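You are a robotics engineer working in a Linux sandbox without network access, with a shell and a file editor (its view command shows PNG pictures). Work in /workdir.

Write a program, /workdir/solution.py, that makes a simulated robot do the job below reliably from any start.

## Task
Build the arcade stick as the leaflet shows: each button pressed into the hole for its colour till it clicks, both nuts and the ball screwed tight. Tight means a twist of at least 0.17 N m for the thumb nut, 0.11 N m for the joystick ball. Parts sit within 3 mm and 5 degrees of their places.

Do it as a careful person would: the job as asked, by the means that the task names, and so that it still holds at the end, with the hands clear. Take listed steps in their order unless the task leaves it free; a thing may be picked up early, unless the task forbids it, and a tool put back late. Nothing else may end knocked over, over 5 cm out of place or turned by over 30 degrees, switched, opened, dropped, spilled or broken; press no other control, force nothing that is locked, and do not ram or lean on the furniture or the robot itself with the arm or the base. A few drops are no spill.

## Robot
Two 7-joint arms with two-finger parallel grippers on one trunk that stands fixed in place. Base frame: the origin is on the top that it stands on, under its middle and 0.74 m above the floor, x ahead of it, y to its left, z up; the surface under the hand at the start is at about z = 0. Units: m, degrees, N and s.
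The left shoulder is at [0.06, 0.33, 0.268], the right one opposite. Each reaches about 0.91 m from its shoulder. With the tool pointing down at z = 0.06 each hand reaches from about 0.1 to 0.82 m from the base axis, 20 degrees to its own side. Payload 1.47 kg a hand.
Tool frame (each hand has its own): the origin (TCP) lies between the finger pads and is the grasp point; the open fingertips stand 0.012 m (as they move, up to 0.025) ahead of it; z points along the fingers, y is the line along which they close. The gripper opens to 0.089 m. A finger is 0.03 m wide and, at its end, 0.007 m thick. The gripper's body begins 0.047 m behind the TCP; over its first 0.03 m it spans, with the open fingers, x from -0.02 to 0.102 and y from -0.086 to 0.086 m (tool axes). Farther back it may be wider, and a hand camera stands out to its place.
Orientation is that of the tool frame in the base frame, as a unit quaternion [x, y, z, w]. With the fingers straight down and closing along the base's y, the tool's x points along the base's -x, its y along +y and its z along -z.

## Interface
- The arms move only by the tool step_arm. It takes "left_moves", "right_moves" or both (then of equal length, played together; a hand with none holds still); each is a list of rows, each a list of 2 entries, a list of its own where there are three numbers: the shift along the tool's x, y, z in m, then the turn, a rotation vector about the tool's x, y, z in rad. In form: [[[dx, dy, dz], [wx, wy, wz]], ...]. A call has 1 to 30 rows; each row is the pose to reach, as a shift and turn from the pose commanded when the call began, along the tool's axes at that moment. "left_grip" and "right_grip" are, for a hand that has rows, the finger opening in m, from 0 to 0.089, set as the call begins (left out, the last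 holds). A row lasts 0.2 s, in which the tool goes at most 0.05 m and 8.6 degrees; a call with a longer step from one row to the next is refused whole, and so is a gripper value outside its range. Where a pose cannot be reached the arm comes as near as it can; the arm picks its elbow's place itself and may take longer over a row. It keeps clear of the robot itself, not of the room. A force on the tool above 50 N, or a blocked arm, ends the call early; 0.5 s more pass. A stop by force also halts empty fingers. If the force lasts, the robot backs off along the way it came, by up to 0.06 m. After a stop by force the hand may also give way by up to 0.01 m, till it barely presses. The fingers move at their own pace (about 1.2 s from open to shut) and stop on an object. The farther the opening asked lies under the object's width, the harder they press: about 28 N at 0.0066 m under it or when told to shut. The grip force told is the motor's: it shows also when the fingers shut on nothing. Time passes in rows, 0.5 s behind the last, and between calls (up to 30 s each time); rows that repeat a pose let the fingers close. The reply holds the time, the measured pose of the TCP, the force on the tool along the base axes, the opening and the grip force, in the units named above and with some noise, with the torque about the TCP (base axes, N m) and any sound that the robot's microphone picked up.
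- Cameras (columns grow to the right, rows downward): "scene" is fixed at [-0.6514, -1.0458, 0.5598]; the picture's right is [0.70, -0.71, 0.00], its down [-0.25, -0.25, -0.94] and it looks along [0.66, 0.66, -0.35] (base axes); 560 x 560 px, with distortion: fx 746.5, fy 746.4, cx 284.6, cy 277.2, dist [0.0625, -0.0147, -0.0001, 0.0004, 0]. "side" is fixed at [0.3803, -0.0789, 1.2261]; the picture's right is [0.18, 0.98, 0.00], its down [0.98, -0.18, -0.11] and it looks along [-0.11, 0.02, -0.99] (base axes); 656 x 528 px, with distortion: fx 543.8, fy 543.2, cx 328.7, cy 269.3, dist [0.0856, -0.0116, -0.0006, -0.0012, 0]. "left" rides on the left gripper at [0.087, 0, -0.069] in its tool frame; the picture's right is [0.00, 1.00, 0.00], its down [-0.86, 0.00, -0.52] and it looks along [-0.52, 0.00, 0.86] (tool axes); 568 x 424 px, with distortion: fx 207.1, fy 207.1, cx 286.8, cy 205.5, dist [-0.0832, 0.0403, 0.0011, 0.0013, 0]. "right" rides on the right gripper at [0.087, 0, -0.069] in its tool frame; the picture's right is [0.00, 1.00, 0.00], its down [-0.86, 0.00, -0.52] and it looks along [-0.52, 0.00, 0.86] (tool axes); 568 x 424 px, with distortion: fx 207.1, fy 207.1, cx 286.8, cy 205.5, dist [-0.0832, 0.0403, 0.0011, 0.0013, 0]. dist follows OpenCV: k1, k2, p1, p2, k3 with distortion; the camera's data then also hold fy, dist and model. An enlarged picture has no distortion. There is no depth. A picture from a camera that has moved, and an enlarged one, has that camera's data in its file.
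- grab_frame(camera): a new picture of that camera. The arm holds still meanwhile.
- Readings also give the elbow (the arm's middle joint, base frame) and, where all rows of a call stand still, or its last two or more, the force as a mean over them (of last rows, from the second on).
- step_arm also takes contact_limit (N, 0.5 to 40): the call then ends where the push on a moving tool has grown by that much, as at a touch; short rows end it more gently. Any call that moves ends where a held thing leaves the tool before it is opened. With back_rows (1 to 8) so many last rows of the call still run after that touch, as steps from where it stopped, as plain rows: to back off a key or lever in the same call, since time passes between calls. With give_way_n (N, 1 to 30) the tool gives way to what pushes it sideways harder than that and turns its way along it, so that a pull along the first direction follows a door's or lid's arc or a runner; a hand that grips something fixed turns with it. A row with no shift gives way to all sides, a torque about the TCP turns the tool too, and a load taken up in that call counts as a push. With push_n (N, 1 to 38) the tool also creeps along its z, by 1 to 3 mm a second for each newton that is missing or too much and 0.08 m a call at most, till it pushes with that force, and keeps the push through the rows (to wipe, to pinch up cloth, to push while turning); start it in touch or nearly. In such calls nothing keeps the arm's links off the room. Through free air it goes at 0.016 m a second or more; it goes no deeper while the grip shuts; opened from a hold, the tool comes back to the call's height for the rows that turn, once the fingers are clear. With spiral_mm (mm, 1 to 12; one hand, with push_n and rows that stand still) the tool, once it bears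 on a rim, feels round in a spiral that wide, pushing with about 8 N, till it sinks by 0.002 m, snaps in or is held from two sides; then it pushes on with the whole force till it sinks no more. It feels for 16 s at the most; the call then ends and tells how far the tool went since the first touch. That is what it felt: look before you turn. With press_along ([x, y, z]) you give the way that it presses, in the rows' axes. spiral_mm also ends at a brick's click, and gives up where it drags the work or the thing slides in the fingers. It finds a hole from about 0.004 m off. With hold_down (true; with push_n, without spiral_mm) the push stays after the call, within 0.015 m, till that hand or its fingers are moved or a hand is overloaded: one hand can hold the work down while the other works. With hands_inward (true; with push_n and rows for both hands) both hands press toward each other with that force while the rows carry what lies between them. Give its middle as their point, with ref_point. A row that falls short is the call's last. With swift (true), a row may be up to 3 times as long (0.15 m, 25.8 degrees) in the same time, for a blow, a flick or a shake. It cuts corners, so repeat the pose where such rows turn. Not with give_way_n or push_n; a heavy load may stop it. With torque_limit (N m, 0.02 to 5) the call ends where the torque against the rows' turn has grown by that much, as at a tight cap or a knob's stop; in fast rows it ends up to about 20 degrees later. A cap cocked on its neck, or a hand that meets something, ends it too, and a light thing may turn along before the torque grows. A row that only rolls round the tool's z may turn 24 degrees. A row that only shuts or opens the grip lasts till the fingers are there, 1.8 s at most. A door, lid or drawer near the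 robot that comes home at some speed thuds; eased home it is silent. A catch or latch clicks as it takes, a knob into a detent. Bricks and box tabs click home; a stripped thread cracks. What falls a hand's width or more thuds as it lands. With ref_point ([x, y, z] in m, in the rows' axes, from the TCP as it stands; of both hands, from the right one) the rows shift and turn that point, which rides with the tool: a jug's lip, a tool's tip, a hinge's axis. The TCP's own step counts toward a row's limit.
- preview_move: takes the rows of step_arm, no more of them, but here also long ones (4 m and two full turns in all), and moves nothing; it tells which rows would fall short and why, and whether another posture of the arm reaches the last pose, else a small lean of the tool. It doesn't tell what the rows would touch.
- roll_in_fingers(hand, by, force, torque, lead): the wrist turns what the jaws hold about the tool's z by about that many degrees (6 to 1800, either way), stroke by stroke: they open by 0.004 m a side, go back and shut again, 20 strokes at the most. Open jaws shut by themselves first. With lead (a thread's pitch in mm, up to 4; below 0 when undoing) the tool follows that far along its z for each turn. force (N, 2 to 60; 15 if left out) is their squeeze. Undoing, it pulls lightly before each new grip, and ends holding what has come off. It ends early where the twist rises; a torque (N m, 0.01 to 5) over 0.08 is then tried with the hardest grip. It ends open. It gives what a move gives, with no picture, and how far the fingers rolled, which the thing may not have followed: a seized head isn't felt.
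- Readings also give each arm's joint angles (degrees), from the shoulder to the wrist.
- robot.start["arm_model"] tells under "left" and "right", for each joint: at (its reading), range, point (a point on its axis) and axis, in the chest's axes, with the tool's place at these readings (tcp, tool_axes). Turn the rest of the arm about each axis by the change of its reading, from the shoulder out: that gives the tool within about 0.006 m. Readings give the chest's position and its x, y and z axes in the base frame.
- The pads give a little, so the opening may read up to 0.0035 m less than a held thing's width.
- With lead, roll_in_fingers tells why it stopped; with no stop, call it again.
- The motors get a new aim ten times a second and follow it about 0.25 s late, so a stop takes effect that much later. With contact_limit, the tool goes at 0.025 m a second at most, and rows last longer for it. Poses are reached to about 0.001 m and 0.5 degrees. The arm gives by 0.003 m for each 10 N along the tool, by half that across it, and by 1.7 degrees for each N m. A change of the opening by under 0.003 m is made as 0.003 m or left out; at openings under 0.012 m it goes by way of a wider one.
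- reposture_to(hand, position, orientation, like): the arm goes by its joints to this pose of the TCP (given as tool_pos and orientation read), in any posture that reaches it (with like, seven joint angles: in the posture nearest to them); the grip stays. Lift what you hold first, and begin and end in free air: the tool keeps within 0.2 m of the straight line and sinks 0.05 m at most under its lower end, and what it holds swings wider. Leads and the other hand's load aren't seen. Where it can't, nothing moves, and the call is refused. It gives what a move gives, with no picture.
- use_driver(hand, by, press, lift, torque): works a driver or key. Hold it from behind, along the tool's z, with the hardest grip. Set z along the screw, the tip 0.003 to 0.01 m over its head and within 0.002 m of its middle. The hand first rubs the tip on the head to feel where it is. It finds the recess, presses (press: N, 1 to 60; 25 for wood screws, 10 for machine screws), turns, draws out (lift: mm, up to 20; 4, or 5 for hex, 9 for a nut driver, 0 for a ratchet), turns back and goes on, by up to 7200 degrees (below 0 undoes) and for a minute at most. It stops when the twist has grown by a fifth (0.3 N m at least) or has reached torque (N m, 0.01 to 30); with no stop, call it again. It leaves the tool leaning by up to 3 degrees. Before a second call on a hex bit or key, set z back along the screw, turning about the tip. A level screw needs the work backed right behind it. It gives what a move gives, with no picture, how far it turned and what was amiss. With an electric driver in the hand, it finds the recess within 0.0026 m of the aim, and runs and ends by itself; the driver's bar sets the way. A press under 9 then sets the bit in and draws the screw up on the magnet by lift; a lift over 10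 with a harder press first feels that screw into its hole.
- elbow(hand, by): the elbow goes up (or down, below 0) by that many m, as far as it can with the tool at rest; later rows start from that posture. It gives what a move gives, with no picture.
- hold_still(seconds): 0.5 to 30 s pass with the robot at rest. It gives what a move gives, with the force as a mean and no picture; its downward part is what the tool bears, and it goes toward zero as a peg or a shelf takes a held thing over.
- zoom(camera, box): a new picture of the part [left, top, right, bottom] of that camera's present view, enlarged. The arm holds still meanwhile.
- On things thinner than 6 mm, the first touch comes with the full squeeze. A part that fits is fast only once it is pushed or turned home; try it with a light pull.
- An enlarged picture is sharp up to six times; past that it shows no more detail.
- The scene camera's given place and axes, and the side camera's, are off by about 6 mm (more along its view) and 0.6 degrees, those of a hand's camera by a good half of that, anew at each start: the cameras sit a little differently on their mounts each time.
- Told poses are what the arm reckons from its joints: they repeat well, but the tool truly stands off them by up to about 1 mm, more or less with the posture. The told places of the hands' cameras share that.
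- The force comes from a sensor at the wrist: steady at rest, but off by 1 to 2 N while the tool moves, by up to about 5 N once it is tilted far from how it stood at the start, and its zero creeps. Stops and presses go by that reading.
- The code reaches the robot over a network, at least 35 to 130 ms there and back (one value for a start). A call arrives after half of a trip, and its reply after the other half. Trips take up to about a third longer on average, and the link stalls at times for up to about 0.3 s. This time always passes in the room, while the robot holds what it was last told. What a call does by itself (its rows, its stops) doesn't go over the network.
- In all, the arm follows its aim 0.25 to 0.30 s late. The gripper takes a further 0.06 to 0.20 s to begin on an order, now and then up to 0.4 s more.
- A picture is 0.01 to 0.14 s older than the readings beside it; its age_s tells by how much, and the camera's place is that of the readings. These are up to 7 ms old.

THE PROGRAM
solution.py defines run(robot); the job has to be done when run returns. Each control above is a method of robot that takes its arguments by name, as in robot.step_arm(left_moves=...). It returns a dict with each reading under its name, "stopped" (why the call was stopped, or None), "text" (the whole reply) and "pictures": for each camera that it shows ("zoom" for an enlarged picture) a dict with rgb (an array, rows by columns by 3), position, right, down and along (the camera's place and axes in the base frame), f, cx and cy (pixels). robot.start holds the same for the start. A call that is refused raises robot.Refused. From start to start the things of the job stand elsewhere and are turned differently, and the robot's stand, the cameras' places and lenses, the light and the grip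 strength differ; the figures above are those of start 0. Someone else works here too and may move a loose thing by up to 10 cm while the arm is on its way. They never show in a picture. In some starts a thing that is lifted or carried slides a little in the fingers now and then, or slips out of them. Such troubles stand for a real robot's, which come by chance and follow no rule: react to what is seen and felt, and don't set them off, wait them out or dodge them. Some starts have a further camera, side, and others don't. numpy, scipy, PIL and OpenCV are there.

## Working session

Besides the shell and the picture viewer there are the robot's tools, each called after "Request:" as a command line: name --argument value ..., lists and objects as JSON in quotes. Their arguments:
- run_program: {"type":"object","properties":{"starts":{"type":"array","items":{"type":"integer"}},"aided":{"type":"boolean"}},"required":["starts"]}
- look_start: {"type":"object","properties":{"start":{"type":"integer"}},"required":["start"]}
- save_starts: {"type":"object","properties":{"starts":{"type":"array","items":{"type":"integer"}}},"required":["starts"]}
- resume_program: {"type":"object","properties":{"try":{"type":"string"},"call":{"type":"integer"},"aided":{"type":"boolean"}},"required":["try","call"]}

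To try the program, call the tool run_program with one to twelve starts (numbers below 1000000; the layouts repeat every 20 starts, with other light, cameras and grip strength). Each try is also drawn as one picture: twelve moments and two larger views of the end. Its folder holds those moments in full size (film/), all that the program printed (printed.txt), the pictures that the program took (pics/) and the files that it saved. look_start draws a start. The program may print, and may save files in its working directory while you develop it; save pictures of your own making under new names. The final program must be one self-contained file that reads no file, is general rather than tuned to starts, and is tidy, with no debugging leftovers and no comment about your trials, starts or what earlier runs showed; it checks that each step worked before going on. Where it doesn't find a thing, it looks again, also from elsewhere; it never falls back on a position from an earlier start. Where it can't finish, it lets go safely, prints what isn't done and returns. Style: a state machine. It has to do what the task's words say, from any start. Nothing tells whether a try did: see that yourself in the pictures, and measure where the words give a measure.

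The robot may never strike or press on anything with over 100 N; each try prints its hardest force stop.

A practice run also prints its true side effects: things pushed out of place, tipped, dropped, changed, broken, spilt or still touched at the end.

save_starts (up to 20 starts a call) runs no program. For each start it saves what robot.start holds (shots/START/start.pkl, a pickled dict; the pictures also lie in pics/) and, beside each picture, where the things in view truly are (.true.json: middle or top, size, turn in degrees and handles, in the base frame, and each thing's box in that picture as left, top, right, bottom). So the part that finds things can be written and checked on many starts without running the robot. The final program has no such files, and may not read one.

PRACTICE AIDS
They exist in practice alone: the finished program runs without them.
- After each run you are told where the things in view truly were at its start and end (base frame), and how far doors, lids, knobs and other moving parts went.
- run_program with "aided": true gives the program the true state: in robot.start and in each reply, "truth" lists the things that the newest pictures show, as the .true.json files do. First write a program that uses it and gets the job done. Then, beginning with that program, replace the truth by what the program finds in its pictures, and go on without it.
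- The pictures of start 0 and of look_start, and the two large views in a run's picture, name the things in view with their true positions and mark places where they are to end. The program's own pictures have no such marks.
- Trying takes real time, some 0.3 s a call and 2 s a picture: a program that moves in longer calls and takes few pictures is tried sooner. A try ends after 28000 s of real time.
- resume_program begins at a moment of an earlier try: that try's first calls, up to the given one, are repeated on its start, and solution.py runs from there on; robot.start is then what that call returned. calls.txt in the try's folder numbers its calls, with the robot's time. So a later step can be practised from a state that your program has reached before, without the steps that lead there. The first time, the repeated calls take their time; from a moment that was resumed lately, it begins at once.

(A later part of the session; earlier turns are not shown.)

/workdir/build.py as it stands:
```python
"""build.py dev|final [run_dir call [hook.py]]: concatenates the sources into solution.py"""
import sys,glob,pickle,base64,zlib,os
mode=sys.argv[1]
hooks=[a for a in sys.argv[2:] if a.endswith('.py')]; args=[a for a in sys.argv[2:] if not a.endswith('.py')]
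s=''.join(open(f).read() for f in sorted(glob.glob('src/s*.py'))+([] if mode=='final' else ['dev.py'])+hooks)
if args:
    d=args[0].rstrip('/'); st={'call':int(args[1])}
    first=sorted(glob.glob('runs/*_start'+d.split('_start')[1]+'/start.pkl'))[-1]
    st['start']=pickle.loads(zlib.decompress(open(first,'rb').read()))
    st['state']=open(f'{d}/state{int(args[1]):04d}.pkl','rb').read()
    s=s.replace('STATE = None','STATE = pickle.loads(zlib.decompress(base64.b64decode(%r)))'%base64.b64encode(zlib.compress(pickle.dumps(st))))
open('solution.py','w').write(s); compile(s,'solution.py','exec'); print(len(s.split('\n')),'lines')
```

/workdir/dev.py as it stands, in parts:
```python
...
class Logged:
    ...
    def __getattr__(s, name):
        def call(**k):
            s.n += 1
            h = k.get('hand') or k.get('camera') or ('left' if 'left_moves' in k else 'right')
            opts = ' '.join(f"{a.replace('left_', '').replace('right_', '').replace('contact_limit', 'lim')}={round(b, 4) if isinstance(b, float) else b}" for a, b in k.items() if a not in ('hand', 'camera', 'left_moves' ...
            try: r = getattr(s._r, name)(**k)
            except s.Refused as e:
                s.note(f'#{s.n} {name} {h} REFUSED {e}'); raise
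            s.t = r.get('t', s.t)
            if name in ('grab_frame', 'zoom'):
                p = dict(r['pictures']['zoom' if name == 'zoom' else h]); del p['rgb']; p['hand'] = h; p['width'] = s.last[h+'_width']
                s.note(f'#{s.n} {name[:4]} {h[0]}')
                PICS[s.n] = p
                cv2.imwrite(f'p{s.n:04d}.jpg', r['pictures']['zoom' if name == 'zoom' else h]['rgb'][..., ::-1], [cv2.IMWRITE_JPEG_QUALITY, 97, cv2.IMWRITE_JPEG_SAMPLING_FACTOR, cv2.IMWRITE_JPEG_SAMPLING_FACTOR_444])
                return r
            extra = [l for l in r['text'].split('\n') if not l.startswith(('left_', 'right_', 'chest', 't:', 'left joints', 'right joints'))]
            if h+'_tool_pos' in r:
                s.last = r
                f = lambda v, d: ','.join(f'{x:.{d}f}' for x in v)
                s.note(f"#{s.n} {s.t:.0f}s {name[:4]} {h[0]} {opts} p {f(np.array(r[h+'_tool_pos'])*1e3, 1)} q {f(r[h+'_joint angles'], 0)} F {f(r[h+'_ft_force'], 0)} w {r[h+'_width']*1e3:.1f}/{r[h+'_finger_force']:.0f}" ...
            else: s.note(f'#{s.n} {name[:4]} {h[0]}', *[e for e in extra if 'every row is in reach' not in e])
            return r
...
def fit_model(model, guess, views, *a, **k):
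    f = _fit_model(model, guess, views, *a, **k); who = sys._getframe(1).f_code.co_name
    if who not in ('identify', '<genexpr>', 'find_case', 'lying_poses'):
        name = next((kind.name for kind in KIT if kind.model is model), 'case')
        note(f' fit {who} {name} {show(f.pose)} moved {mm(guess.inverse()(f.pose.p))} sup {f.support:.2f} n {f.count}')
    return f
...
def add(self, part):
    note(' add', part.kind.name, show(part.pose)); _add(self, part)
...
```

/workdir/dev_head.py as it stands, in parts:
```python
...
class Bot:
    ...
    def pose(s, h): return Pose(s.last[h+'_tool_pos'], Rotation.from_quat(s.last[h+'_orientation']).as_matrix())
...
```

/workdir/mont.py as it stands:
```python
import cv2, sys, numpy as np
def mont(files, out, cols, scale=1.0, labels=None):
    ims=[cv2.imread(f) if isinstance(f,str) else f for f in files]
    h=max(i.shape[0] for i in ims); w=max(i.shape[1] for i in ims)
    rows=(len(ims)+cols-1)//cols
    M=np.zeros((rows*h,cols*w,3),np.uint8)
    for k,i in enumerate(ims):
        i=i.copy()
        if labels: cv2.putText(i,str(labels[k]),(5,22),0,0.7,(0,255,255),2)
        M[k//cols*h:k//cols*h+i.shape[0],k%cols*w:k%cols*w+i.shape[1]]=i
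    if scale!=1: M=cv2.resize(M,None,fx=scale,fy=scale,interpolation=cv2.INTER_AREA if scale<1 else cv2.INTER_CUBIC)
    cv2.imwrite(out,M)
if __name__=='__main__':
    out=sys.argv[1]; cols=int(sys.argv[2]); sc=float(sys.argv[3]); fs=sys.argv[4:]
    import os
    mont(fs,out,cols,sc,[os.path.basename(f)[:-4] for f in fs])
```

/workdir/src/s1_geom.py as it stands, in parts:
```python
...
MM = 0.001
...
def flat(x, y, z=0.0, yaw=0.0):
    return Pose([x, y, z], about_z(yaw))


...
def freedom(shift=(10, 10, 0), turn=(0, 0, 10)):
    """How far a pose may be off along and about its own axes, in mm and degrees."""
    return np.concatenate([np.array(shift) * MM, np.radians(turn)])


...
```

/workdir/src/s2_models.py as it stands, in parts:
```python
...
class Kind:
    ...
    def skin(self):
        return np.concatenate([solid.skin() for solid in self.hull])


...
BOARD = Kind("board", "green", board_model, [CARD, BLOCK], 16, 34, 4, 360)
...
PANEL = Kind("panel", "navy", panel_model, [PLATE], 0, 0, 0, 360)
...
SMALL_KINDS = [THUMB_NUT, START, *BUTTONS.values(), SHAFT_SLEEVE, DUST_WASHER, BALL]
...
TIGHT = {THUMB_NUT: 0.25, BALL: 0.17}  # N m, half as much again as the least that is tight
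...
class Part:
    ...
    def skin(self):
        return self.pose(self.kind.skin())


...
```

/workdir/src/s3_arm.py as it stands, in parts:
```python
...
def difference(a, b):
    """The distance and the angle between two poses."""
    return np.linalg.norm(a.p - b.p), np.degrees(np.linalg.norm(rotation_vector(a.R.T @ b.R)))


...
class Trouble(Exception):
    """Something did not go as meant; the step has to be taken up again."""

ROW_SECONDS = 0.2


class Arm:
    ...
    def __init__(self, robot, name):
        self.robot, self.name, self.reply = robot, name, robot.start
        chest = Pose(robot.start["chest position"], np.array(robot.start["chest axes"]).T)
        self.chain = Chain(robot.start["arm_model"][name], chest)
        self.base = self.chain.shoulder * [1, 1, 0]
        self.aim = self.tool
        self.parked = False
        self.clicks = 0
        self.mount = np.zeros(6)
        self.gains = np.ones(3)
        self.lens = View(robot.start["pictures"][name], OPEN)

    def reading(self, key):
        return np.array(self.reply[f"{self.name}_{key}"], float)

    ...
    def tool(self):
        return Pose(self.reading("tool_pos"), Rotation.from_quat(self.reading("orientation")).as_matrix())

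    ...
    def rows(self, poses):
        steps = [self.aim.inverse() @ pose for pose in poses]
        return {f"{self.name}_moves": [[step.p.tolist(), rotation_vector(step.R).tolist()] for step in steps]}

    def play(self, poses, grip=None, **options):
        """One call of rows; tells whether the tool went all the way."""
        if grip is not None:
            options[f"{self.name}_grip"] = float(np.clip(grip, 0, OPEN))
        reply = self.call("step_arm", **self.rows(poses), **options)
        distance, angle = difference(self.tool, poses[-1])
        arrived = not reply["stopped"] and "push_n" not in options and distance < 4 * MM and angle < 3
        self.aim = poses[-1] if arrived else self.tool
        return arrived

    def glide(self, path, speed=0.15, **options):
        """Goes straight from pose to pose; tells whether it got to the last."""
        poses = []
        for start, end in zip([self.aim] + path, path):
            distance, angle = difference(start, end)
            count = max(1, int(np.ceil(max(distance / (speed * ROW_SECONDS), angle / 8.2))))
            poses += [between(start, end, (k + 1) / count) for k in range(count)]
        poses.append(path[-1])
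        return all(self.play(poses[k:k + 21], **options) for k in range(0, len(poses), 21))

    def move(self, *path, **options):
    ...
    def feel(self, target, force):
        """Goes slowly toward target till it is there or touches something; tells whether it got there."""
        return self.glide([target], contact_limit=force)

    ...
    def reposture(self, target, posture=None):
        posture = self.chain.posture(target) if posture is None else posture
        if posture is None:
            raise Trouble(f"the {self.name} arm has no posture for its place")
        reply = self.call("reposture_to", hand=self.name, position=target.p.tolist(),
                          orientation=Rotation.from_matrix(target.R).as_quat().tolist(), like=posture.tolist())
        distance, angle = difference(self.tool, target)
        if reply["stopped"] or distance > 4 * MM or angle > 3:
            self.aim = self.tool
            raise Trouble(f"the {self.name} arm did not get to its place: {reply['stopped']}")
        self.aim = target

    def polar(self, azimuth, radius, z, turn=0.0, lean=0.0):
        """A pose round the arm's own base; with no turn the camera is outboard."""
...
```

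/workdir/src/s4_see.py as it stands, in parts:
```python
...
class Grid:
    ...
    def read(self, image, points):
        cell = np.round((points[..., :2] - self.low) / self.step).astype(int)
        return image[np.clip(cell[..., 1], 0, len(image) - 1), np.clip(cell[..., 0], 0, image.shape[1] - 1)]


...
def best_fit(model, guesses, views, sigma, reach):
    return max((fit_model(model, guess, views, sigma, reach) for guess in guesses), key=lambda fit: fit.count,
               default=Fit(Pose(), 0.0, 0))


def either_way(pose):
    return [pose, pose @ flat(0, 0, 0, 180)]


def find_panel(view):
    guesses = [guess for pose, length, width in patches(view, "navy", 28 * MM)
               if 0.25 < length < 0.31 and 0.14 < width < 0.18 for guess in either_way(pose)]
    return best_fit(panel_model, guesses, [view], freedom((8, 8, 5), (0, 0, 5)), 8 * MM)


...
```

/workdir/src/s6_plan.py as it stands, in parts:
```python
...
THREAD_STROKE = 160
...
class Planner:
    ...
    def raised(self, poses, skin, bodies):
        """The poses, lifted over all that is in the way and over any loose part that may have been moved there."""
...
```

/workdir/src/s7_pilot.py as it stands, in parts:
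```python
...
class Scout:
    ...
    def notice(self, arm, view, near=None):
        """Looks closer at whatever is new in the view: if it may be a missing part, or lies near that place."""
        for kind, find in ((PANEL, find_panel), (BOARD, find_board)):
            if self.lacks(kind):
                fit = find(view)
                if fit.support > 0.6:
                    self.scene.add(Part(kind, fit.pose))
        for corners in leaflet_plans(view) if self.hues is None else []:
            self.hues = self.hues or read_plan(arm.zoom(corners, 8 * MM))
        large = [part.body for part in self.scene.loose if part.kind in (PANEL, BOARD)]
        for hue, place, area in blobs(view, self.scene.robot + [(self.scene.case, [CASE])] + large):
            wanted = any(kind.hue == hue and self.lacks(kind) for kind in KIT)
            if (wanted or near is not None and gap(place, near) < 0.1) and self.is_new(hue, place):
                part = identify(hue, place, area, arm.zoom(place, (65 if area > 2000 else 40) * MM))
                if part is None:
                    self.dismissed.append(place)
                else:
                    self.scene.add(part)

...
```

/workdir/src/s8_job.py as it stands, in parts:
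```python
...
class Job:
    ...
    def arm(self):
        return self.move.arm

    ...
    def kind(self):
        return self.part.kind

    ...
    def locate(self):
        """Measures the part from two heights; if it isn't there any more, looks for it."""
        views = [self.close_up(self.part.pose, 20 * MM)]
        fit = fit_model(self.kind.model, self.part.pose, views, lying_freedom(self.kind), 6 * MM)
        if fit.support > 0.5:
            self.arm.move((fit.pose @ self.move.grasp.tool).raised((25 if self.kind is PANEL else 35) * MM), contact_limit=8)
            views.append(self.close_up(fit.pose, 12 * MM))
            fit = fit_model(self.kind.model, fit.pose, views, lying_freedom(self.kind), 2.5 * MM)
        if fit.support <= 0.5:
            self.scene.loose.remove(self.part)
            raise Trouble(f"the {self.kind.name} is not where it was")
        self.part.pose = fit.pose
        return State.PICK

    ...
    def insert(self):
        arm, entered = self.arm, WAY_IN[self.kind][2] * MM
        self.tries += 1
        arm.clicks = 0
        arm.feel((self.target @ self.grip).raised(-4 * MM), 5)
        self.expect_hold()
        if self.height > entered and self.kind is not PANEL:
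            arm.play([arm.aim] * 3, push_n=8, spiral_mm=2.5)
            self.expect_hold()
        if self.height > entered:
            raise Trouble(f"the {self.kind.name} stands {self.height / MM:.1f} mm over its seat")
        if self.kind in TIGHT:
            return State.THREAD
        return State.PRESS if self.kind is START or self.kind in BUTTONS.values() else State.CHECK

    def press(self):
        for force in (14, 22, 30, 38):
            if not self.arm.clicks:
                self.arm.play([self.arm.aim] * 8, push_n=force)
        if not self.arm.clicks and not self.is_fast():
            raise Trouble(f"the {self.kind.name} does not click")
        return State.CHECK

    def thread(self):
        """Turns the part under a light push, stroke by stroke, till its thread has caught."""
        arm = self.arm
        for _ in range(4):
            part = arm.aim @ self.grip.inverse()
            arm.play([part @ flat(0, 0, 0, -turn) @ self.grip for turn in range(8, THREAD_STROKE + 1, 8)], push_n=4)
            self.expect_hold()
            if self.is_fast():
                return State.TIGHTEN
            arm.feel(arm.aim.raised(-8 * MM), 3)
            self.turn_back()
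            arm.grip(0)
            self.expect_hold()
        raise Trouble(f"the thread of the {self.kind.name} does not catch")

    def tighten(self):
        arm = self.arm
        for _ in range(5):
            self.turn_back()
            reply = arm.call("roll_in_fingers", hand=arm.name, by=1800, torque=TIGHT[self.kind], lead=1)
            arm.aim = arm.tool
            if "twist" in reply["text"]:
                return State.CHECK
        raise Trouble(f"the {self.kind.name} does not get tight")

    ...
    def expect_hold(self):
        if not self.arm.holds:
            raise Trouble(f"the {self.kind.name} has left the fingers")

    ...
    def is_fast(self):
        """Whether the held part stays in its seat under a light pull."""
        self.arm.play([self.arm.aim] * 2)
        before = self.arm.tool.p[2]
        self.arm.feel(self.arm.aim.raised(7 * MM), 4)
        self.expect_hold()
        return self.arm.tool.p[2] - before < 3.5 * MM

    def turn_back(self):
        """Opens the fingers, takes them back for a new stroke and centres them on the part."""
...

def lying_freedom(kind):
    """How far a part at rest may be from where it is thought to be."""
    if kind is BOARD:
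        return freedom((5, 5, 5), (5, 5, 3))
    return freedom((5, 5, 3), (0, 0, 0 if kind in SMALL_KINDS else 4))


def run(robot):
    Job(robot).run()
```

```bash
cd /workdir && awk '/== CHOOSE/{c++} c>=1' runs/023_start40/log.txt | cut -c1-220 | head -75
```

```text
== CHOOSE after #78 
== APPROACH after #78 board left cost 1.2 seats True swing 0.0 from [504.8 295.8  10.5] yaw 49.6 tilt 8.5 to [299.3 -89.2  11. ] yaw -90.4 tilt 0.0
#79 83s step l grip=0.034 p 386.2,481.6,329.8 q -24,-41,-0,143,-1,57,0 F 1,0,0 w 34.0/0 
#80 84s repo l  p 478.9,300.6,199.4 q 0,-9,-0,132,10,55,44 F -0,0,-1 w 34.0/0 
#81 prev l
#82 86s step l  p 504.1,300.0,129.3 q 0,2,0,133,12,44,42 F 0,0,-0 w 34.0/0 
== LOCATE after #82 
#83 zoom l
>>  fit locate board [506.8 295.   10. ] yaw 49.8 tilt 8.6 moved [ 0.7 -2.  -0.6] sup 0.79 n 93
#84 89s step l lim=8 p 505.8,299.5,73.9 q 1,9,1,136,15,34,40 F 0,0,-0 w 34.0/0 
#85 zoom l
>>  fit locate board [506.8 294.9  10.1] yaw 49.8 tilt 8.5 moved [-0.1 -0.   0.1] sup 0.75 n 157
== PICK after #85 
#86 92s step l lim=6 p 504.8,299.2,38.4 q 0,14,2,136,17,28,37 F 0,0,-1 w 34.0/0 
#87 93s step l grip=0.0 p 504.8,299.2,38.5 q 0,14,2,136,17,28,37 F -0,0,-0 w 16.1/28 
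#88 95s step l  p 506.0,299.1,68.8 q 1,10,1,136,15,33,39 F 0,-0,-1 w 16.1/28 
#89 zoom l
>>  fit measure_grip board [507.8 294.4  40.3] yaw 50.0 tilt 8.2 moved [-0.1 -0.7  0.1] sup 0.56 n 49
== CARRY after #89 
#90 prev l
#91 100s step l  p 399.9,1.9,129.3 q 21,10,23,123,-2,50,-6 F 0,-0,-0 w 16.1/28 
#92 103s step l  p 300.0,-89.1,89.8 q 30,16,31,124,-12,43,-22 F 0,0,-0 w 16.1/28 
== ALIGN after #92 
#93 104s step l  p 300.1,-89.2,90.1 q 30,16,31,124,-12,43,-22 F 0,0,-0 w 16.1/28 
#94 grab l
#95 zoom l
>>  fit measure_grip board [300.3 -89.4  61.6] yaw -90.5 tilt 0.5 moved [0.2 1.2 0.4] sup 0.67 n 55
>>  fit measure_case case [299.4 -50.3   0.3] yaw -89.7 tilt 0.0 moved [ 1.1 -0.2  0.3] sup 0.96 n 162
#96 106s step l  p 299.9,-90.0,55.5 q 31,21,29,125,-15,38,-20 F 0,-0,-1 w 16.1/28 
#97 grab l
#98 zoom l
>>  fit measure_grip board [300.3 -90.2  26.8] yaw -89.5 tilt 1.6 moved [-0.1  0.4 -0.2] sup 0.69 n 58
>>  fit measure_case case [299.5 -50.2   0. ] yaw -89.7 tilt 0.0 moved [-0.1  0.1  0. ] sup 0.92 n 105
#99 107s step l  p 298.2,-90.1,53.4 q 32,20,29,125,-17,37,-17 F 0,0,-0 w 16.1/28 
== INSERT after #99 
#100 108s step l lim=5 p 298.1,-90.3,47.8 q 32,21,28,125,-17,37,-17 F 0,0,-0 w 16.1/28 stopped in row 1 (left hand): TOUCH
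#101 125s step l push_n=8 spiral_mm=2.5 p 297.6,-93.6,45.4 q 33,22,28,126,-18,35,-18 F -1,2,9 w 16.3/28 the left tool went since the first touch: [-0.001, -0.0021, -0.0023]
!! TROUBLE insert the board stands 5.7 mm over its seat
== RECOVER after #101 foot [ 4.  -0.7  5.7]
#102 128s step l lim=12 p 296.4,-91.6,84.8 q 30,16,31,125,-13,41,-20 F 0,0,-0 w 16.3/28 
== ALIGN after #102 
#103 129s step l  p 299.0,-89.8,90.2 q 31,16,31,124,-13,42,-20 F 0,0,-0 w 16.3/28 
#104 grab l
#105 zoom l
>>  fit measure_grip board [300.5 -90.   62.1] yaw -89.3 tilt 5.9 moved [0.2 0.2 0.6] sup 0.62 n 55
>>  fit measure_case case [299.4 -50.2   0.3] yaw -89.7 tilt 0.0 moved [ 0.  -0.1  0.3] sup 0.96 n 158
#106 130s step l  p 301.0,-89.3,55.4 q 28,22,31,124,-10,39,-24 F 0,0,-1 w 16.3/28 
#107 grab l
#108 zoom l
>>  fit measure_grip board [300.1 -89.7  27.2] yaw -89.5 tilt 0.1 moved [-0.4  0.2 -0.1] sup 0.67 n 53
>>  fit measure_case case [299.3 -50.    0.1] yaw -89.7 tilt 0.0 moved [-0.2 -0.1  0.1] sup 0.93 n 108
#109 131s step l  p 301.2,-89.5,53.4 q 28,22,31,124,-10,39,-24 F 0,-0,-0 w 16.3/28 
== INSERT after #109 
#110 132s step l lim=5 p 301.5,-89.6,47.8 q 29,23,30,124,-11,38,-24 F 0,0,0 w 16.3/28 stopped in row 1 (left hand): TOUCH
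#111 150s step l push_n=8 spiral_mm=2.5 p 299.4,-92.2,47.6 q 29,23,30,124,-12,38,-24 F -1,2,11 w 16.3/28 the left tool went since the first touch: [-0.002, -0.0021, -0.0001]
!! TROUBLE insert the board stands 8.3 mm over its seat
== RECOVER after #111 foot [ 2.6 -0.9  8.3]
#112 152s step l lim=12 p 298.8,-90.0,84.7 q 27,18,33,123,-7,44,-26 F 0,0,-0 w 16.3/28 
== ALIGN after #112 
#113 153s step l  p 300.2,-89.7,89.3 q 27,17,33,123,-7,44,-26 F 0,0,-0 w 16.3/28 
#114 grab l
#115 zoom l
>>  fit measure_grip board [299.1 -90.6  61.6] yaw -89.4 tilt 0.5 moved [ 0.4 -0.3  0.5] sup 0.68 n 54
>>  fit measure_case case [299.5 -50.1   0.3] yaw -89.7 tilt 0.0 moved [0.  0.2 0.3] sup 0.94 n 154
#116 155s step l  p 300.3,-89.3,54.6 q 28,22,31,124,-11,39,-24 F -0,0,-0 w 16.3/28 
#117 grab l
#118 zoom l
>>  fit measure_grip board [299.2 -90.   26.6] yaw -89.4 tilt 0.2 moved [-0.2 -0.  -0.3] sup 0.67 n 53
>>  fit measure_case case [299.4 -50.2   0.1] yaw -89.7 tilt 0.0 moved [ 0.2 -0.1  0.1] sup 0.88 n 102
#119 156s step l  p 300.7,-89.8,52.7 q 28,22,31,124,-11,38,-24 F 0,-0,-0 w 16.3/28 
== INSERT after #119 
#120 157s step l lim=5 p 300.8,-90.5,47.7 q 29,23,30,124,-11,38,-23 F 0,0,0 w 16.3/28 stopped in row 1 (left hand): TOUCH
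#121 174s step l push_n=8 spiral_mm=2.5 p 301.7,-88.4,47.3 q 29,22,30,124,-12,38,-24 F -2,0,10 w 16.3/28 the left tool went since the first touch: [0.0007, 0.0026, -0.0002]
!! TROUBLE insert the board stands 8.1 mm over its seat
== RECOVER after #121 foot [-1.2  1.2  8.1]
```

```bash
cd /workdir && python3 mont.py my/a.png 3 1 runs/023_start40/p0083.jpg runs/023_start40/p0094.jpg runs/023_start40/p0095.jpg runs/023_start40/p0097.jpg runs/023_start40/p0098.jpg runs/023_start40/p0108.jpg; grep -E "board|seat|held|case" runs/013_start25/log.txt | head
```

```text
>> held [-0.5   0.77  2.61] [ 0.09 -0.23 -0.03] 0.82 74
>> case [ 250.39 -100.69    0.46] yaw -90.17 tilt 0.00 0.8391608391608392 120
>> case [ 2.4961e+02 -9.9950e+01  2.3000e-01] yaw -90.31 tilt 0.00 0.8527131782945736 110
>> case [ 2.5047e+02 -1.0084e+02 -5.0000e-02] yaw -90.24 tilt 0.00 0.9672131147540983 118
>> held [-0.01  1.62 -1.22] yaw 0.55 tilt 0.55 0.9572192513368984
>> held [ 0.02  1.33 -1.09] yaw 0.52 tilt 0.52 0.9408602150537635
>> held [ 0.11  1.42 -1.16] yaw 0.56 tilt 0.68 0.9139784946236559
>> held [ 0.11  1.22 -1.23] yaw 0.49 tilt 0.78 0.91005291005291
#113 162s step l  p 484.9,-0.5,67.4 q 37,25,1,112,-0,43,0 F 0.1,-0.3,-0.2 Tz 0.00 w 0.0/12 stopped in row 3 (left hand): the held thing left the tool; the commanded pose is now the measured one stopped in row 3 (left hand): the held thing left the tool; the commanded pose is now the measured one
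<run_path>.Trouble: the left hand was stopped short: stopped in row 3 (left hand): the held thing left the tool; the commanded pose is now the measured one
```

View /workdir/my/a.png

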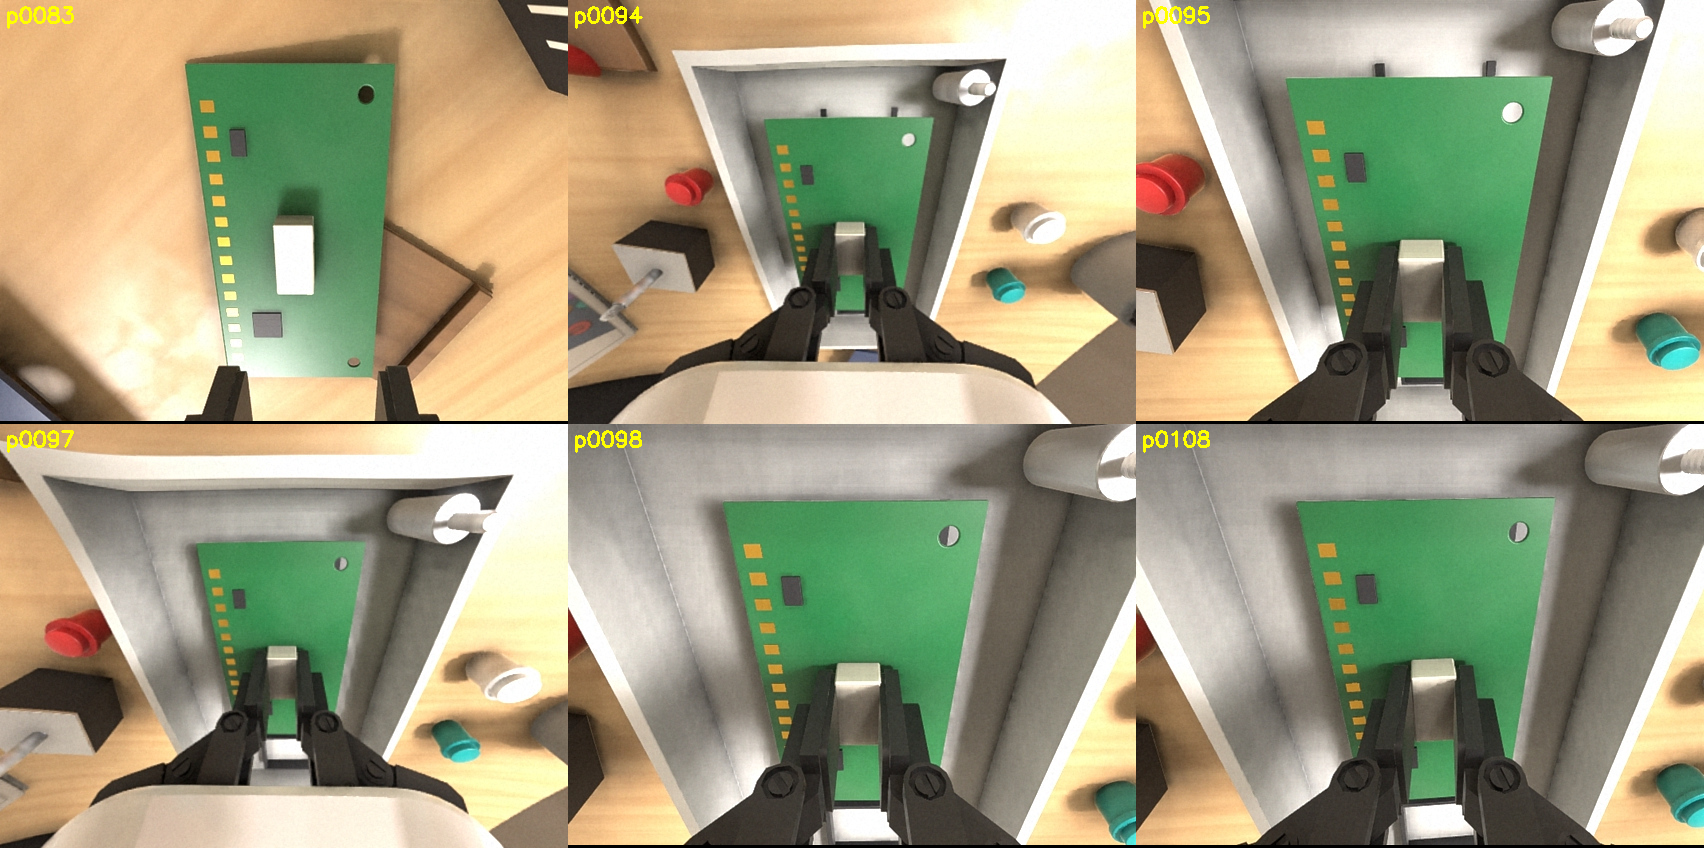

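```bash
cd /workdir && cat > sub.py <<'EOF'
def sub(f,a,b,n=1):
    import glob
    f=glob.glob('src/'+f+'*.py')[0] if not f.endswith('.py') else f
    s=open(f).read(); assert s.count(a)==n,(f,a,s.count(a)); open(f,'w').write(s.replace(a,b))
EOF
python3 - <<'EOF'
from sub import sub
sub('s7','''                fit = find(view)
                if fit.support > 0.6:
                    self.scene.add(Part(kind, fit.pose))
''','''                fit = find(view)
                if fit.support > 0.6:
                    zoom = arm.zoom(fit.pose(kind.skin()), 8 * MM)
                    fit = best_fit(kind.model, either_way(fit.pose), [zoom], lying_freedom(kind), 3 * MM)
                    self.scene.add(Part(kind, fit.pose))
''')
sub('s8','''def lying_freedom(kind):
    """How far a part at rest may be from where it is thought to be."""
    if kind is BOARD:
        return freedom((5, 5, 5), (5, 5, 3))
    return freedom((5, 5, 3), (0, 0, 0 if kind in SMALL_KINDS else 4))


''','')
sub('s4','def find_panel(view):','''def lying_freedom(kind):
    """How far a part at rest may be from where it is thought to be."""
    if kind is BOARD:
        return freedom((5, 5, 5), (5, 5, 3))
    return freedom((5, 5, 3), (0, 0, 0 if kind in SMALL_KINDS else 4))


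def find_panel(view):''')
sub('s8','''        fit = fit_model(self.kind.model, self.part.pose, views, lying_freedom(self.kind), 6 * MM)
        if fit.support > 0.5:
''','''        guesses = either_way(self.part.pose) if self.kind in (BOARD, PANEL) else [self.part.pose]
        fit = best_fit(self.kind.model, guesses, views, lying_freedom(self.kind), 6 * MM)
        if fit.support > 0.5 and difference(fit.pose, self.part.pose)[1] > 90:
            self.part.pose = fit.pose
            raise Trouble(f"the {self.kind.name} lies the other way round")
        if fit.support > 0.5:
''')
sub('dev.py',"    if who not in ('identify', '<genexpr>', 'find_case', 'lying_poses'):","    who = sys._getframe(3).f_code.co_name if who == '<genexpr>' else who\n    if who not in ('identify', 'find_board', 'find_panel', 'find_case', 'lying_poses'):")
EOF
awk '/== CHOOSE/{c++} c<1' runs/023_start40/log.txt | cut -c1-150 | grep -v -E "^#[0-9]+ (grab|zoom)" | head -80; grep -n -B3 -A3 -E "50 N|out of reach" runs/023_start42/log.txt | cut -c1-250 | head -50
```

```text
== PREPARE after #0 
#1 2s step l  p 365.7,104.3,330.2 q 15,-20,17,120,6,80,-149 F 0,-0,-0 w 88.8/0 
#2 4s step r  p 405.1,-487.7,330.5 q -68,-25,35,119,14,82,142 F 0,0,-0 w 88.8/0 
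#3 7s repo r  p 220.8,-674.3,330.2 q -66,-19,1,120,0,80,-0 F 0,-0,-0 w 88.8/0 
#4 11s repo l  p 211.6,3.2,329.4 q 63,-41,1,143,1,56,-1 F 0,0,-1 w 88.8/0 
== CALIBRATE after #5 
#6 13s repo l  p 302.8,-51.5,239.6 q 58,-4,-1,119,-0,64,0 F 0,0,-0 w 88.8/0 
#8 16s repo l  p 302.3,-51.7,239.5 q 52,-4,5,119,0,65,120 F 0,0,-0 w 88.8/0 
#10 18s repo l  p 302.0,-51.7,149.8 q 52,2,6,128,-0,50,60 F 0,0,0 w 88.8/0 
#12 22s repo l  p 302.2,-51.8,149.6 q 47,2,10,128,-0,50,-60 F 0,0,-0 w 88.8/0 
#14 24s repo l  p 302.4,-51.4,240.7 q 47,-4,11,119,1,64,-121 F 0,-0,-0 w 88.8/0 
>>  fit measure_mount case [300.  -50.1   0. ] yaw -89.8 tilt 0.0 moved [ 0.1 -0.   0. ] sup 0.84 n 1080
#16 26s step l  p 285.4,-24.8,239.7 q 46,-10,10,126,2,64,-122 F 0,-0,-0 w 88.8/0 
#17 29s repo l  p 433.0,400.3,330.0 q -10,-19,-0,120,0,80,-0 F 0,0,-0 w 88.8/0 
#18 32s repo r  p 299.4,-49.6,240.1 q 49,-20,1,135,0,65,-0 F -0,-0,0 w 88.8/0 
#20 35s repo r  p 299.9,-50.2,240.0 q 51,-20,-2,135,-1,65,-119 F 0,0,0 w 88.8/0 
#22 37s repo r  p 299.9,-50.3,150.0 q 48,-13,2,145,0,48,-60 F 0,0,0 w 88.8/0 
#24 40s repo r  p 299.7,-50.1,150.2 q 47,-13,3,144,1,49,59 F 0,0,0 w 88.8/0 
#26 42s repo r  p 299.9,-49.8,240.2 q 52,-20,-2,135,-1,65,121 F -0,-0,0 w 88.8/0 
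>>  fit measure_mount case [299.6 -49.2   0. ] yaw -90.4 tilt 0.0 moved [-0.1  0.   0. ] sup 0.94 n 1526
== SURVEY after #27 
#28 47s repo r  p 153.5,17.1,330.0 q 73,-41,1,143,1,57,-1 F -0,1,0 w 88.8/0 
>>  add teal button [132.2  21.5   0.8] yaw 0.0 tilt 0.0
>>  add purple button [ 173.8 -240.2   -1.1] yaw 0.0 tilt 0.0
>>  add ball [ 524.8 -256.5   -4.2] yaw 0.0 tilt 0.0
>>  add sleeve [ 458.7 -189.     7.7] yaw 0.0 tilt 0.0
>>  add start button [ 427.9 -109.3   -0.4] yaw 0.0 tilt 0.0
>>  add white button [134.8 -65.6   0.1] yaw 0.0 tilt 0.0
>>  add joystick [478.2 -36.8  -1. ] yaw -14.0 tilt 0.0
#39 51s repo r  p 291.9,-54.9,329.7 q 49,-41,1,143,1,57,-1 F -1,0,0 w 88.8/0 
>>  add orange button [ 623.  -379.4   -2.7] yaw 0.0 tilt 0.0
>>  add washer [ 452.5 -425.9   17.3] yaw 0.0 tilt 0.0
#45 55s repo r  p 385.8,-177.5,329.7 q 25,-41,0,143,0,56,-0 F -0,0,0 w 88.8/0 
>>  add teal button [ 387.7 -259.5   -0.4] yaw 0.0 tilt 0.0
>>  add thumb nut [ 375.8 -319.2   -1.6] yaw 0.0 tilt 0.0
>>  add thumb nut [ 298.5 -306.3   -2. ] yaw 0.0 tilt 0.0
#51 58s repo r  p 419.9,-329.8,330.2 q 0,-42,-0,143,0,56,0 F 0,0,0 w 88.8/0 
#56 61s repo r  p 385.8,-481.9,329.9 q -24,-41,-1,143,-0,57,0 F 1,0,0 w 88.8/0 
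>>  add orange button [ 350.9 -530.5   -0.5] yaw 0.0 tilt 0.0
#61 65s repo r  p 292.1,-605.1,329.4 q -51,-41,1,143,0,56,-0 F 0,-0,0 w 88.8/0 
>>  add purple button [ 152.  -547.8   -0.9] yaw 0.0 tilt 0.0
>>  add white button [ 172.9 -448.9    0.6] yaw 0.0 tilt 0.0
#68 68s repo r  p 220.5,-674.0,330.0 q -66,-19,1,120,0,80,0 F 0,0,-0 w 88.8/0 
#69 71s repo l  p 152.6,-17.9,329.9 q 73,-41,2,143,1,56,-1 F 0,0,-1 w 88.8/0 
>>  add board [504.8 295.8  10.5] yaw 49.6 tilt 8.5
#71 73s repo l  p 291.6,54.2,329.7 q 49,-41,1,143,1,57,-1 F 0,-0,-1 w 88.8/0 
#73 76s repo l  p 386.6,178.1,329.5 q 25,-41,0,143,0,56,-1 F 0,0,-1 w 88.8/0 
>>  add panel [269.6 295.6  26.6] yaw -108.2 tilt 0.0
#75 78s repo l  p 419.7,329.8,330.2 q 0,-41,-0,143,0,56,0 F 0,0,-0 w 88.8/0 
#77 80s repo l  p 386.2,481.6,329.8 q -24,-41,-0,143,-0,57,0 F 1,0,0 w 88.8/0 
142-#107 121s step l  p 299.5,209.9,57.4 q 17,-20,12,170,8,29,-69 F -0,-0,-0 w 16.0/28 
143-== INSERT after #107 
144-#108 122s step l lim=5 p 299.2,209.8,51.3 q 16,-18,13,170,8,28,-69 F -1,-0,0 w 16.0/28 stopped in row 1 (left hand): TOUCH
145:#109 136s step l push_n=8 spiral_mm=2.5 p 302.1,210.7,47.7 q 17,-17,12,170,7,26,-70 F -0,-0,-1 w 16.8/28 the left tool went since the first touch: [0.0017, 0.0017, -0.0035] stops so far: 1, the hardest at 50 N stopped in row 3 (left hand): the fo
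146-!! TROUBLE insert the board stands 4.3 mm over its seat
147-== RECOVER after #109 foot [-1.1  3.4  4.3]
148:#110 139s step l lim=12 p 302.3,210.9,93.8 q 18,-28,10,168,7,39,-70 F -0,-0,-1 w 16.8/28 stops so far: 1, the hardest at 50 N
149-== ALIGN after #110 
150:#111 140s step l  p 298.9,209.2,93.5 q 18,-29,11,168,8,40,-69 F -0,-0,-1 w 16.8/28 stops so far: 1, the hardest at 50 N
151-#112 grab l
152-#113 zoom l
153->>  fit measure_grip board [301.5 209.1  63. ] yaw -90.1 tilt 6.5 moved [-0.5  1.6  2. ] sup 0.75 n 63
154->>  fit measure_case case [297.4 248.6   0.4] yaw -91.0 tilt 0.0 moved [ 0.5 -2.5  0.4] sup 0.97 n 176
155:#114 142s step l  p 297.9,208.9,57.8 q 18,-16,9,165,9,36,-72 F -1,-0,-0 w 16.8/27 stops so far: 1, the hardest at 50 N
156-#115 grab l
157-#116 zoom l
158->>  fit measure_grip board [296.2 208.8  27.3] yaw -90.9 tilt 2.0 moved [-0.  -0.9  0.1] sup 0.72 n 61
159->>  fit measure_case case [297.4 248.8   0.4] yaw -91.0 tilt 0.0 moved [-0.3 -0.1  0.4] sup 0.94 n 124
160:#117 143s step l  p 299.2,209.0,55.9 q 17,-14,9,164,9,37,-73 F -0,-0,-0 w 16.8/28 stops so far: 1, the hardest at 50 N
161-== INSERT after #117 
162:#118 144s step l lim=5 p 299.9,208.7,50.1 q 17,-13,9,164,9,36,-73 F -1,-0,0 w 16.8/28 stops so far: 1, the hardest at 50 N stopped in row 1 (left hand): TOUCH
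163:#119 161s step l push_n=8 spiral_mm=2.5 p 297.6,210.2,46.9 q 18,-13,8,164,8,35,-76 F -3,-1,9 w 17.6/28 the left tool went since the first touch: [-0.0024, 0.0019, -0.0029] stops so far: 1, the hardest at 50 N
164-!! TROUBLE insert the board stands 5.1 mm over its seat
165-== RECOVER after #119 foot [-1.3 -1.5  5.1]
166:#120 164s step l lim=12 p 296.4,210.9,88.5 q 18,-22,7,162,8,46,-75 F -1,-0,-1 w 17.6/28 stops so far: 1, the hardest at 50 N
167-== ALIGN after #120 
168:#121 165s step l  p 298.7,210.1,88.4 q 17,-20,8,162,8,46,-72 F -1,-1,-0 w 17.6/28 stops so far: 1, the hardest at 50 N
169-#122 grab l
170-#123 zoom l
171->>  fit measure_grip board [297.1 210.4  58. ] yaw -90.2 tilt 3.5 moved [-0.5  1.4  0. ] sup 0.73 n 61
172->>  fit measure_case case [297.3 248.9   0.4] yaw -91.0 tilt 0.0 moved [-0.  -0.   0.4] sup 0.97 n 173
173:#124 167s step l  p 298.7,210.1,54.3 q 17,-11,6,161,10,41,-75 F -1,-0,-0 w 17.6/28 stops so far: 1, the hardest at 50 N
174-#125 grab l
175-#126 zoom l
176->>  fit measure_grip board [295.3 209.8  23.9] yaw -89.8 tilt 0.3 moved [ 0.1  0.1 -0.2] sup 0.71 n 59
177->>  fit measure_case case [297.5 248.8   0.2] yaw -91.0 tilt 0.0 moved [0.1 0.2 0.2] sup 0.95 n 122
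178:#127 168s step l  p 298.5,210.0,51.5 q 18,-11,6,161,10,41,-75 F -1,-0,-0 w 17.6/28 stops so far: 1, the hardest at 50 N
179:!! TROUBLE align the left hand was stopped short: out of reach
180-== RECOVER after #127 foot [-0.9 -1.7  9.9]
181:#128 171s step l lim=12 p 298.8,210.0,92.8 q 17,-18,6,159,10,50,-74 F -1,-0,-0 w 17.6/28 stops so far: 1, the hardest at 50 N
182-== CARRY after #128 
183-#129 prev l
184:#130 176s step l  p 487.8,480.6,119.4 q -5,13,-14,118,1,60,-110 F -1,-1,-0 w 17.6/28 stops so far: 1, the hardest at 50 N
185:#131 181s step l  p 454.3,719.6,59.6 q -27,36,-18,97,4,58,-136 F -1,-1,-0 w 17.6/28 stops so far: 1, the hardest at 50 N
186-== SET_DOWN after #131 
187-#132 zoom l
188->>  fit measure_grip board [450.5 719.4  30.3] yaw -91.1 tilt 1.2 moved [-0.1 -0.6  1.1] sup 0.77 n 60
189:#133 183s step l lim=4 p 456.7,720.6,30.0 q -26,40,-19,96,5,56,-136 F -1,-1,1 w 17.3/28 stops so far: 1, the hardest at 50 N stopped in row 3 (left hand): TOUCH
190:#134 185s step l grip=0.028 p 455.8,720.5,30.6 q -26,40,-19,96,5,56,-137 F -0,-0,2 w 28.0/0 stops so far: 1, the hardest at 50 N
191:#135 186s step l  p 455.5,720.3,109.5 q -26,32,-20,94,3,65,-136 F -1,-1,0 w 28.0/0 stops so far: 1, the hardest at 50 N
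```

```bash
cd /workdir && python3 - <<'EOF'
from sub import sub
sub('s3','''        reply = self.call("step_arm", **self.rows(poses), **options)
        distance, angle = difference(self.tool, poses[-1])
        arrived = not reply["stopped"] and "push_n" not in options and distance < 4 * MM and angle < 3
        self.aim = poses[-1] if arrived else self.tool
        return arrived
''','''        reply = self.call("step_arm", **self.rows(poses), **options)
        distance, angle = difference(self.tool, poses[-1])
        arrived = not reply["stopped"] and distance < (4 if self.aim_is_exact else 8) * MM and angle < 3
        went_far = difference(self.aim, poses[-1])[0] > 10 * MM
        self.aim = poses[-1] if arrived and (self.aim_is_exact or not went_far) else self.tool
        self.aim_is_exact |= went_far or bool(reply["stopped"])
        return arrived

    def push(self, poses, force, **options):
        """Rows under a push along the tool, which is eased off after them."""
        reply = self.call("step_arm", **self.rows(poses), push_n=force, **options)
        self.aim, self.aim_is_exact = self.tool.raised(-GIVE * max(self.reading("ft_force")[2], 0)), False
        if reply["stopped"]:
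            raise Trouble(f"the {self.name} hand's push was stopped: {reply['stopped']}")
        self.play([self.tool] * 2)
''')
sub('s3','ROW_SECONDS = 0.2\n','ROW_SECONDS = 0.2\nGIVE = 0.3 * MM  # for each newton along the tool\n')
sub('s3','        self.aim = self.tool\n        self.parked','        self.aim, self.aim_is_exact = self.tool, True\n        self.parked')
sub('s3','''        self.aim = target

''','''        self.aim, self.aim_is_exact = target, True

    def roll(self, torque):
        """Screws on for some strokes; tells whether the twist has risen to that torque."""
        reply = self.call("roll_in_fingers", hand=self.name, by=1800, torque=torque, lead=1)
        self.aim, self.aim_is_exact = self.tool, False
        return "twist" in reply["text"]

''')
sub('s8','''        if self.height > entered and self.kind is not PANEL:
            arm.play([arm.aim] * 3, push_n=8, spiral_mm=2.5)
''','''        if self.height > entered and self.kind in SMALL_KINDS:
            arm.push([arm.aim] * 3, 8, spiral_mm=2.5)
''')
sub('s8','self.arm.play([self.arm.aim] * 8, push_n=force)','self.arm.push([self.arm.aim] * 8, force)')
sub('s8','arm.play([part @ flat(0, 0, 0, -turn) @ self.grip for turn in range(8, THREAD_STROKE + 1, 8)], push_n=4)','arm.push([part @ flat(0, 0, 0, -turn) @ self.grip for turn in range(8, THREAD_STROKE + 1, 8)], 4)')
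sub('s8','''        arm = self.arm
        for _ in range(5):
            self.turn_back()
            reply = arm.call("roll_in_fingers", hand=arm.name, by=1800, torque=TIGHT[self.kind], lead=1)
            arm.aim = arm.tool
            if "twist" in reply["text"]:
''','''        for _ in range(5):
            self.turn_back()
            if self.arm.roll(TIGHT[self.kind]):
''')
sub('s8','''        self.arm.play([self.arm.aim] * 2)
        before = self.arm.tool.p[2]
        self.arm.feel(self.arm.aim.raised(7 * MM), 4)
        self.expect_hold()
        return self.arm.tool.p[2] - before < 3.5 * MM
''','''        came_off = any(self.arm.feel(self.arm.aim.raised(5 * MM), 4) for _ in range(2))
        self.expect_hold()
        return not came_off
''')
sub('dev.py',"'t:', 'left joints'","'t:', 'stops so far', 'left joints'")
EOF
python3 build.py dev
```

```text
2037 lines
```

Request:
run_program --starts '[40,42]'

```text
start 40: the program ran to its end; ended at 366 s after 263 calls; force stops 0; side effects: none; picture: runs/024_start40/film.png
truly, at the start (base frame, m): circuit board middle [0.506, 0.297, 0.017], turned -131.0 degrees; joystick unit middle [0.477, -0.035, 0.039], turned -14.0 degrees; button panel middle [0.27, 0.296, 0.026], turned -108.0 degrees; shaft sleeve middle [0.459, -0.187, 0.023], turned -28.0 degrees; dust washer middle [0.454, -0.425, 0.019], turned -90.0 degrees; thumb nut middle [0.3, -0.307, 0.007], turned 4.0 degrees; thumb nut middle [0.377, -0.319, 0.007], turned -135.0 degrees; orange arcade button middle [0.351, -0.532, 0.015], turned -153.0 degrees; teal arcade button middle [0.132, 0.022, 0.015], turned -54.0 degrees; white arcade button middle [0.135, -0.065, 0.015], turned -141.0 degrees; purple arcade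 button middle [0.175, -0.239, 0.015], turned -50.0 degrees; teal arcade button middle [0.388, -0.26, 0.015], turned 61.0 degrees; purple arcade button middle [0.151, -0.55, 0.015], turned 78.0 degrees; orange arcade button middle [0.623, -0.377, 0.015], turned -5.0 degrees; white arcade button middle [0.171, -0.451, 0.015], turned -15.0 degrees; start button middle [0.428, -0.108, 0.015], turned -42.0 degrees
truly, at the end (base frame, m): circuit board middle [0.299, -0.09, 0.018], turned -90.0 degrees; joystick unit middle [0.291, 0.035, 0.047], turned 90.0 degrees; button panel middle [0.3, -0.05, 0.048], turned -90.0 degrees; shaft sleeve middle [0.459, -0.187, 0.023], turned -28.0 degrees; dust washer middle [0.454, -0.425, 0.019], turned -90.0 degrees; thumb nut middle [0.361, 0.072, 0.059], turned -128.0 degrees; thumb nut middle [0.377, -0.319, 0.007], turned -135.0 degrees; orange arcade button middle [0.351, -0.532, 0.015], turned -153.0 degrees; teal arcade button middle [0.132, 0.022, 0.015], turned -54.0 degrees; white arcade button middle [0.135, -0.065, 0.015], turned -141.0 degrees; purple arcade button middle [0.175, -0.239, 0.015], turned -50.0 degrees; teal arcade button middle [0.388, -0.26, 0.015], turned 61.0 degrees; purple arcade button middle [0.151, -0.55, 0.015], turned 78.0 degrees; orange arcade button middle [0.623, -0.377, 0.015], turned -5.0 degrees; white arcade button middle [0.171, -0.451, 0.015], turned -15.0 degrees; start button middle [0.428, -0.108, 0.015], turned -42.0 degrees
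TIGHTEN: the right hand was stopped short: out of reach
APPROACH: the right hand does not get clear
APPROACH: the right hand does not get clear
APPROACH: the right hand does not get clear
APPROACH: the right hand does not get clear
APPROACH: the right hand does not get clear
APPROACH: the right hand does not get clear
APPROACH: the right hand does not get clear
APPROACH: the right hand does not get clear
APPROACH: the right hand does not get clear
APPROACH: the right hand does not get clear
STOP: the right hand does not get clear
Not done: thumb nut, thumb nut, start button, orange button, teal button, white button, purple button, teal button, purple button, orange button, white button, sleeve, washer, ball
calls 263 time 366s cpu 29s hues ['orange', 'teal', 'grey', 'purple', 'teal', 'purple', 'orange', 'grey']

start 42: the program ran to its end; ended at 720 s after 418 calls; force stops 0; side effects: none; picture: runs/024_start42/film.png
truly, at the start (base frame, m): circuit board middle [0.48, 0.474, 0.019], turned -164.0 degrees; joystick unit middle [0.514, 0.356, 0.039], turned -65.0 degrees; button panel middle [0.219, 0.598, 0.026], turned -81.0 degrees; shaft sleeve middle [0.523, 0.031, 0.015], turned -67.0 degrees; dust washer middle [0.45, -0.153, 0.019], turned -91.0 degrees; thumb nut middle [0.382, -0.137, 0.007], turned 82.0 degrees; thumb nut middle [0.525, 0.197, 0.007], turned 8.0 degrees; orange arcade button middle [0.245, -0.046, 0.015], turned -171.0 degrees; teal arcade button middle [0.133, -0.158, 0.015], turned -66.0 degrees; white arcade button middle [0.216, 0.051, 0.015], turned 109.0 degrees; purple arcade button middle [0.518, 0.076, 0.015], turned -173.0 degrees; teal arcade button middle [0.259, -0.151, 0.015], turned -5.0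 degrees; purple arcade button middle [0.545, -0.206, 0.015], turned 169.0 degrees; orange arcade button middle [0.428, 0.166, 0.015], turned -21.0 degrees; white arcade button middle [0.358, -0.061, 0.015], turned -116.0 degrees; start button middle [0.389, 0.054, 0.015], turned -179.0 degrees
truly, at the end (base frame, m): circuit board middle [0.299, 0.211, 0.018], turned -90.0 degrees; joystick unit middle [0.291, 0.335, 0.047], turned -180.0 degrees; button panel middle [0.298, 0.25, 0.048], turned -90.0 degrees; shaft sleeve middle [0.523, 0.031, 0.015], turned -67.0 degrees; dust washer middle [0.45, -0.153, 0.019], turned -91.0 degrees; thumb nut middle [0.36, 0.373, 0.059], turned -118.0 degrees; thumb nut middle [0.359, 0.37, 0.072], turned 7.0 degrees; orange arcade button middle [0.245, -0.046, 0.015], turned -171.0 degrees; teal arcade button middle [0.133, -0.158, 0.015], turned -66.0 degrees; white arcade button middle [0.216, 0.051, 0.015], turned 109.0 degrees; purple arcade button middle [0.518, 0.076, 0.015], turned -173.0 degrees; teal arcade button middle [0.259, -0.151, 0.015], turned -5.0 degrees; purple arcade button middle [0.545, -0.206, 0.015], turned 169.0 degrees; orange arcade button middle [0.428, 0.166, 0.015], turned -21.0 degrees; white arcade button middle [0.358, -0.061, 0.015], turned -116.0 degrees; start button middle [0.389, 0.054, 0.015], turned -179.0 degrees
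PICK: the fingers did not close on the panel as meant
TIGHTEN: the left hand was stopped short: out of reach
INSERT: the thumb nut stands 14.5 mm over its seat
INSERT: the thumb nut stands 13.4 mm over its seat
INSERT: the thumb nut stands 13.5 mm over its seat
CARRY: the left hand was stopped short: stopped in row 5 (left hand): the held thing left the tool; the commanded pose is now the measured one
INSERT: the thumb nut stands 10.1 mm over its seat
INSERT: the thumb nut stands 11.4 mm over its seat
INSERT: the thumb nut stands 10.9 mm over its seat
CARRY: the left arm did not get to its place: stopped (left hand): the held thing left the tool; the commanded pose is now the measured one
INSERT: the thumb nut stands 10.1 mm over its seat
INSERT: the thumb nut stands 10.9 mm over its seat
Not done: thumb nut, thumb nut, start button, orange button, teal button, white button, purple button, teal button, purple button, orange button, white button, sleeve, washer, ball
calls 418 time 720s cpu 41s hues ['orange', 'teal', 'grey', 'purple', 'teal', 'purple', 'orange', 'grey']
```

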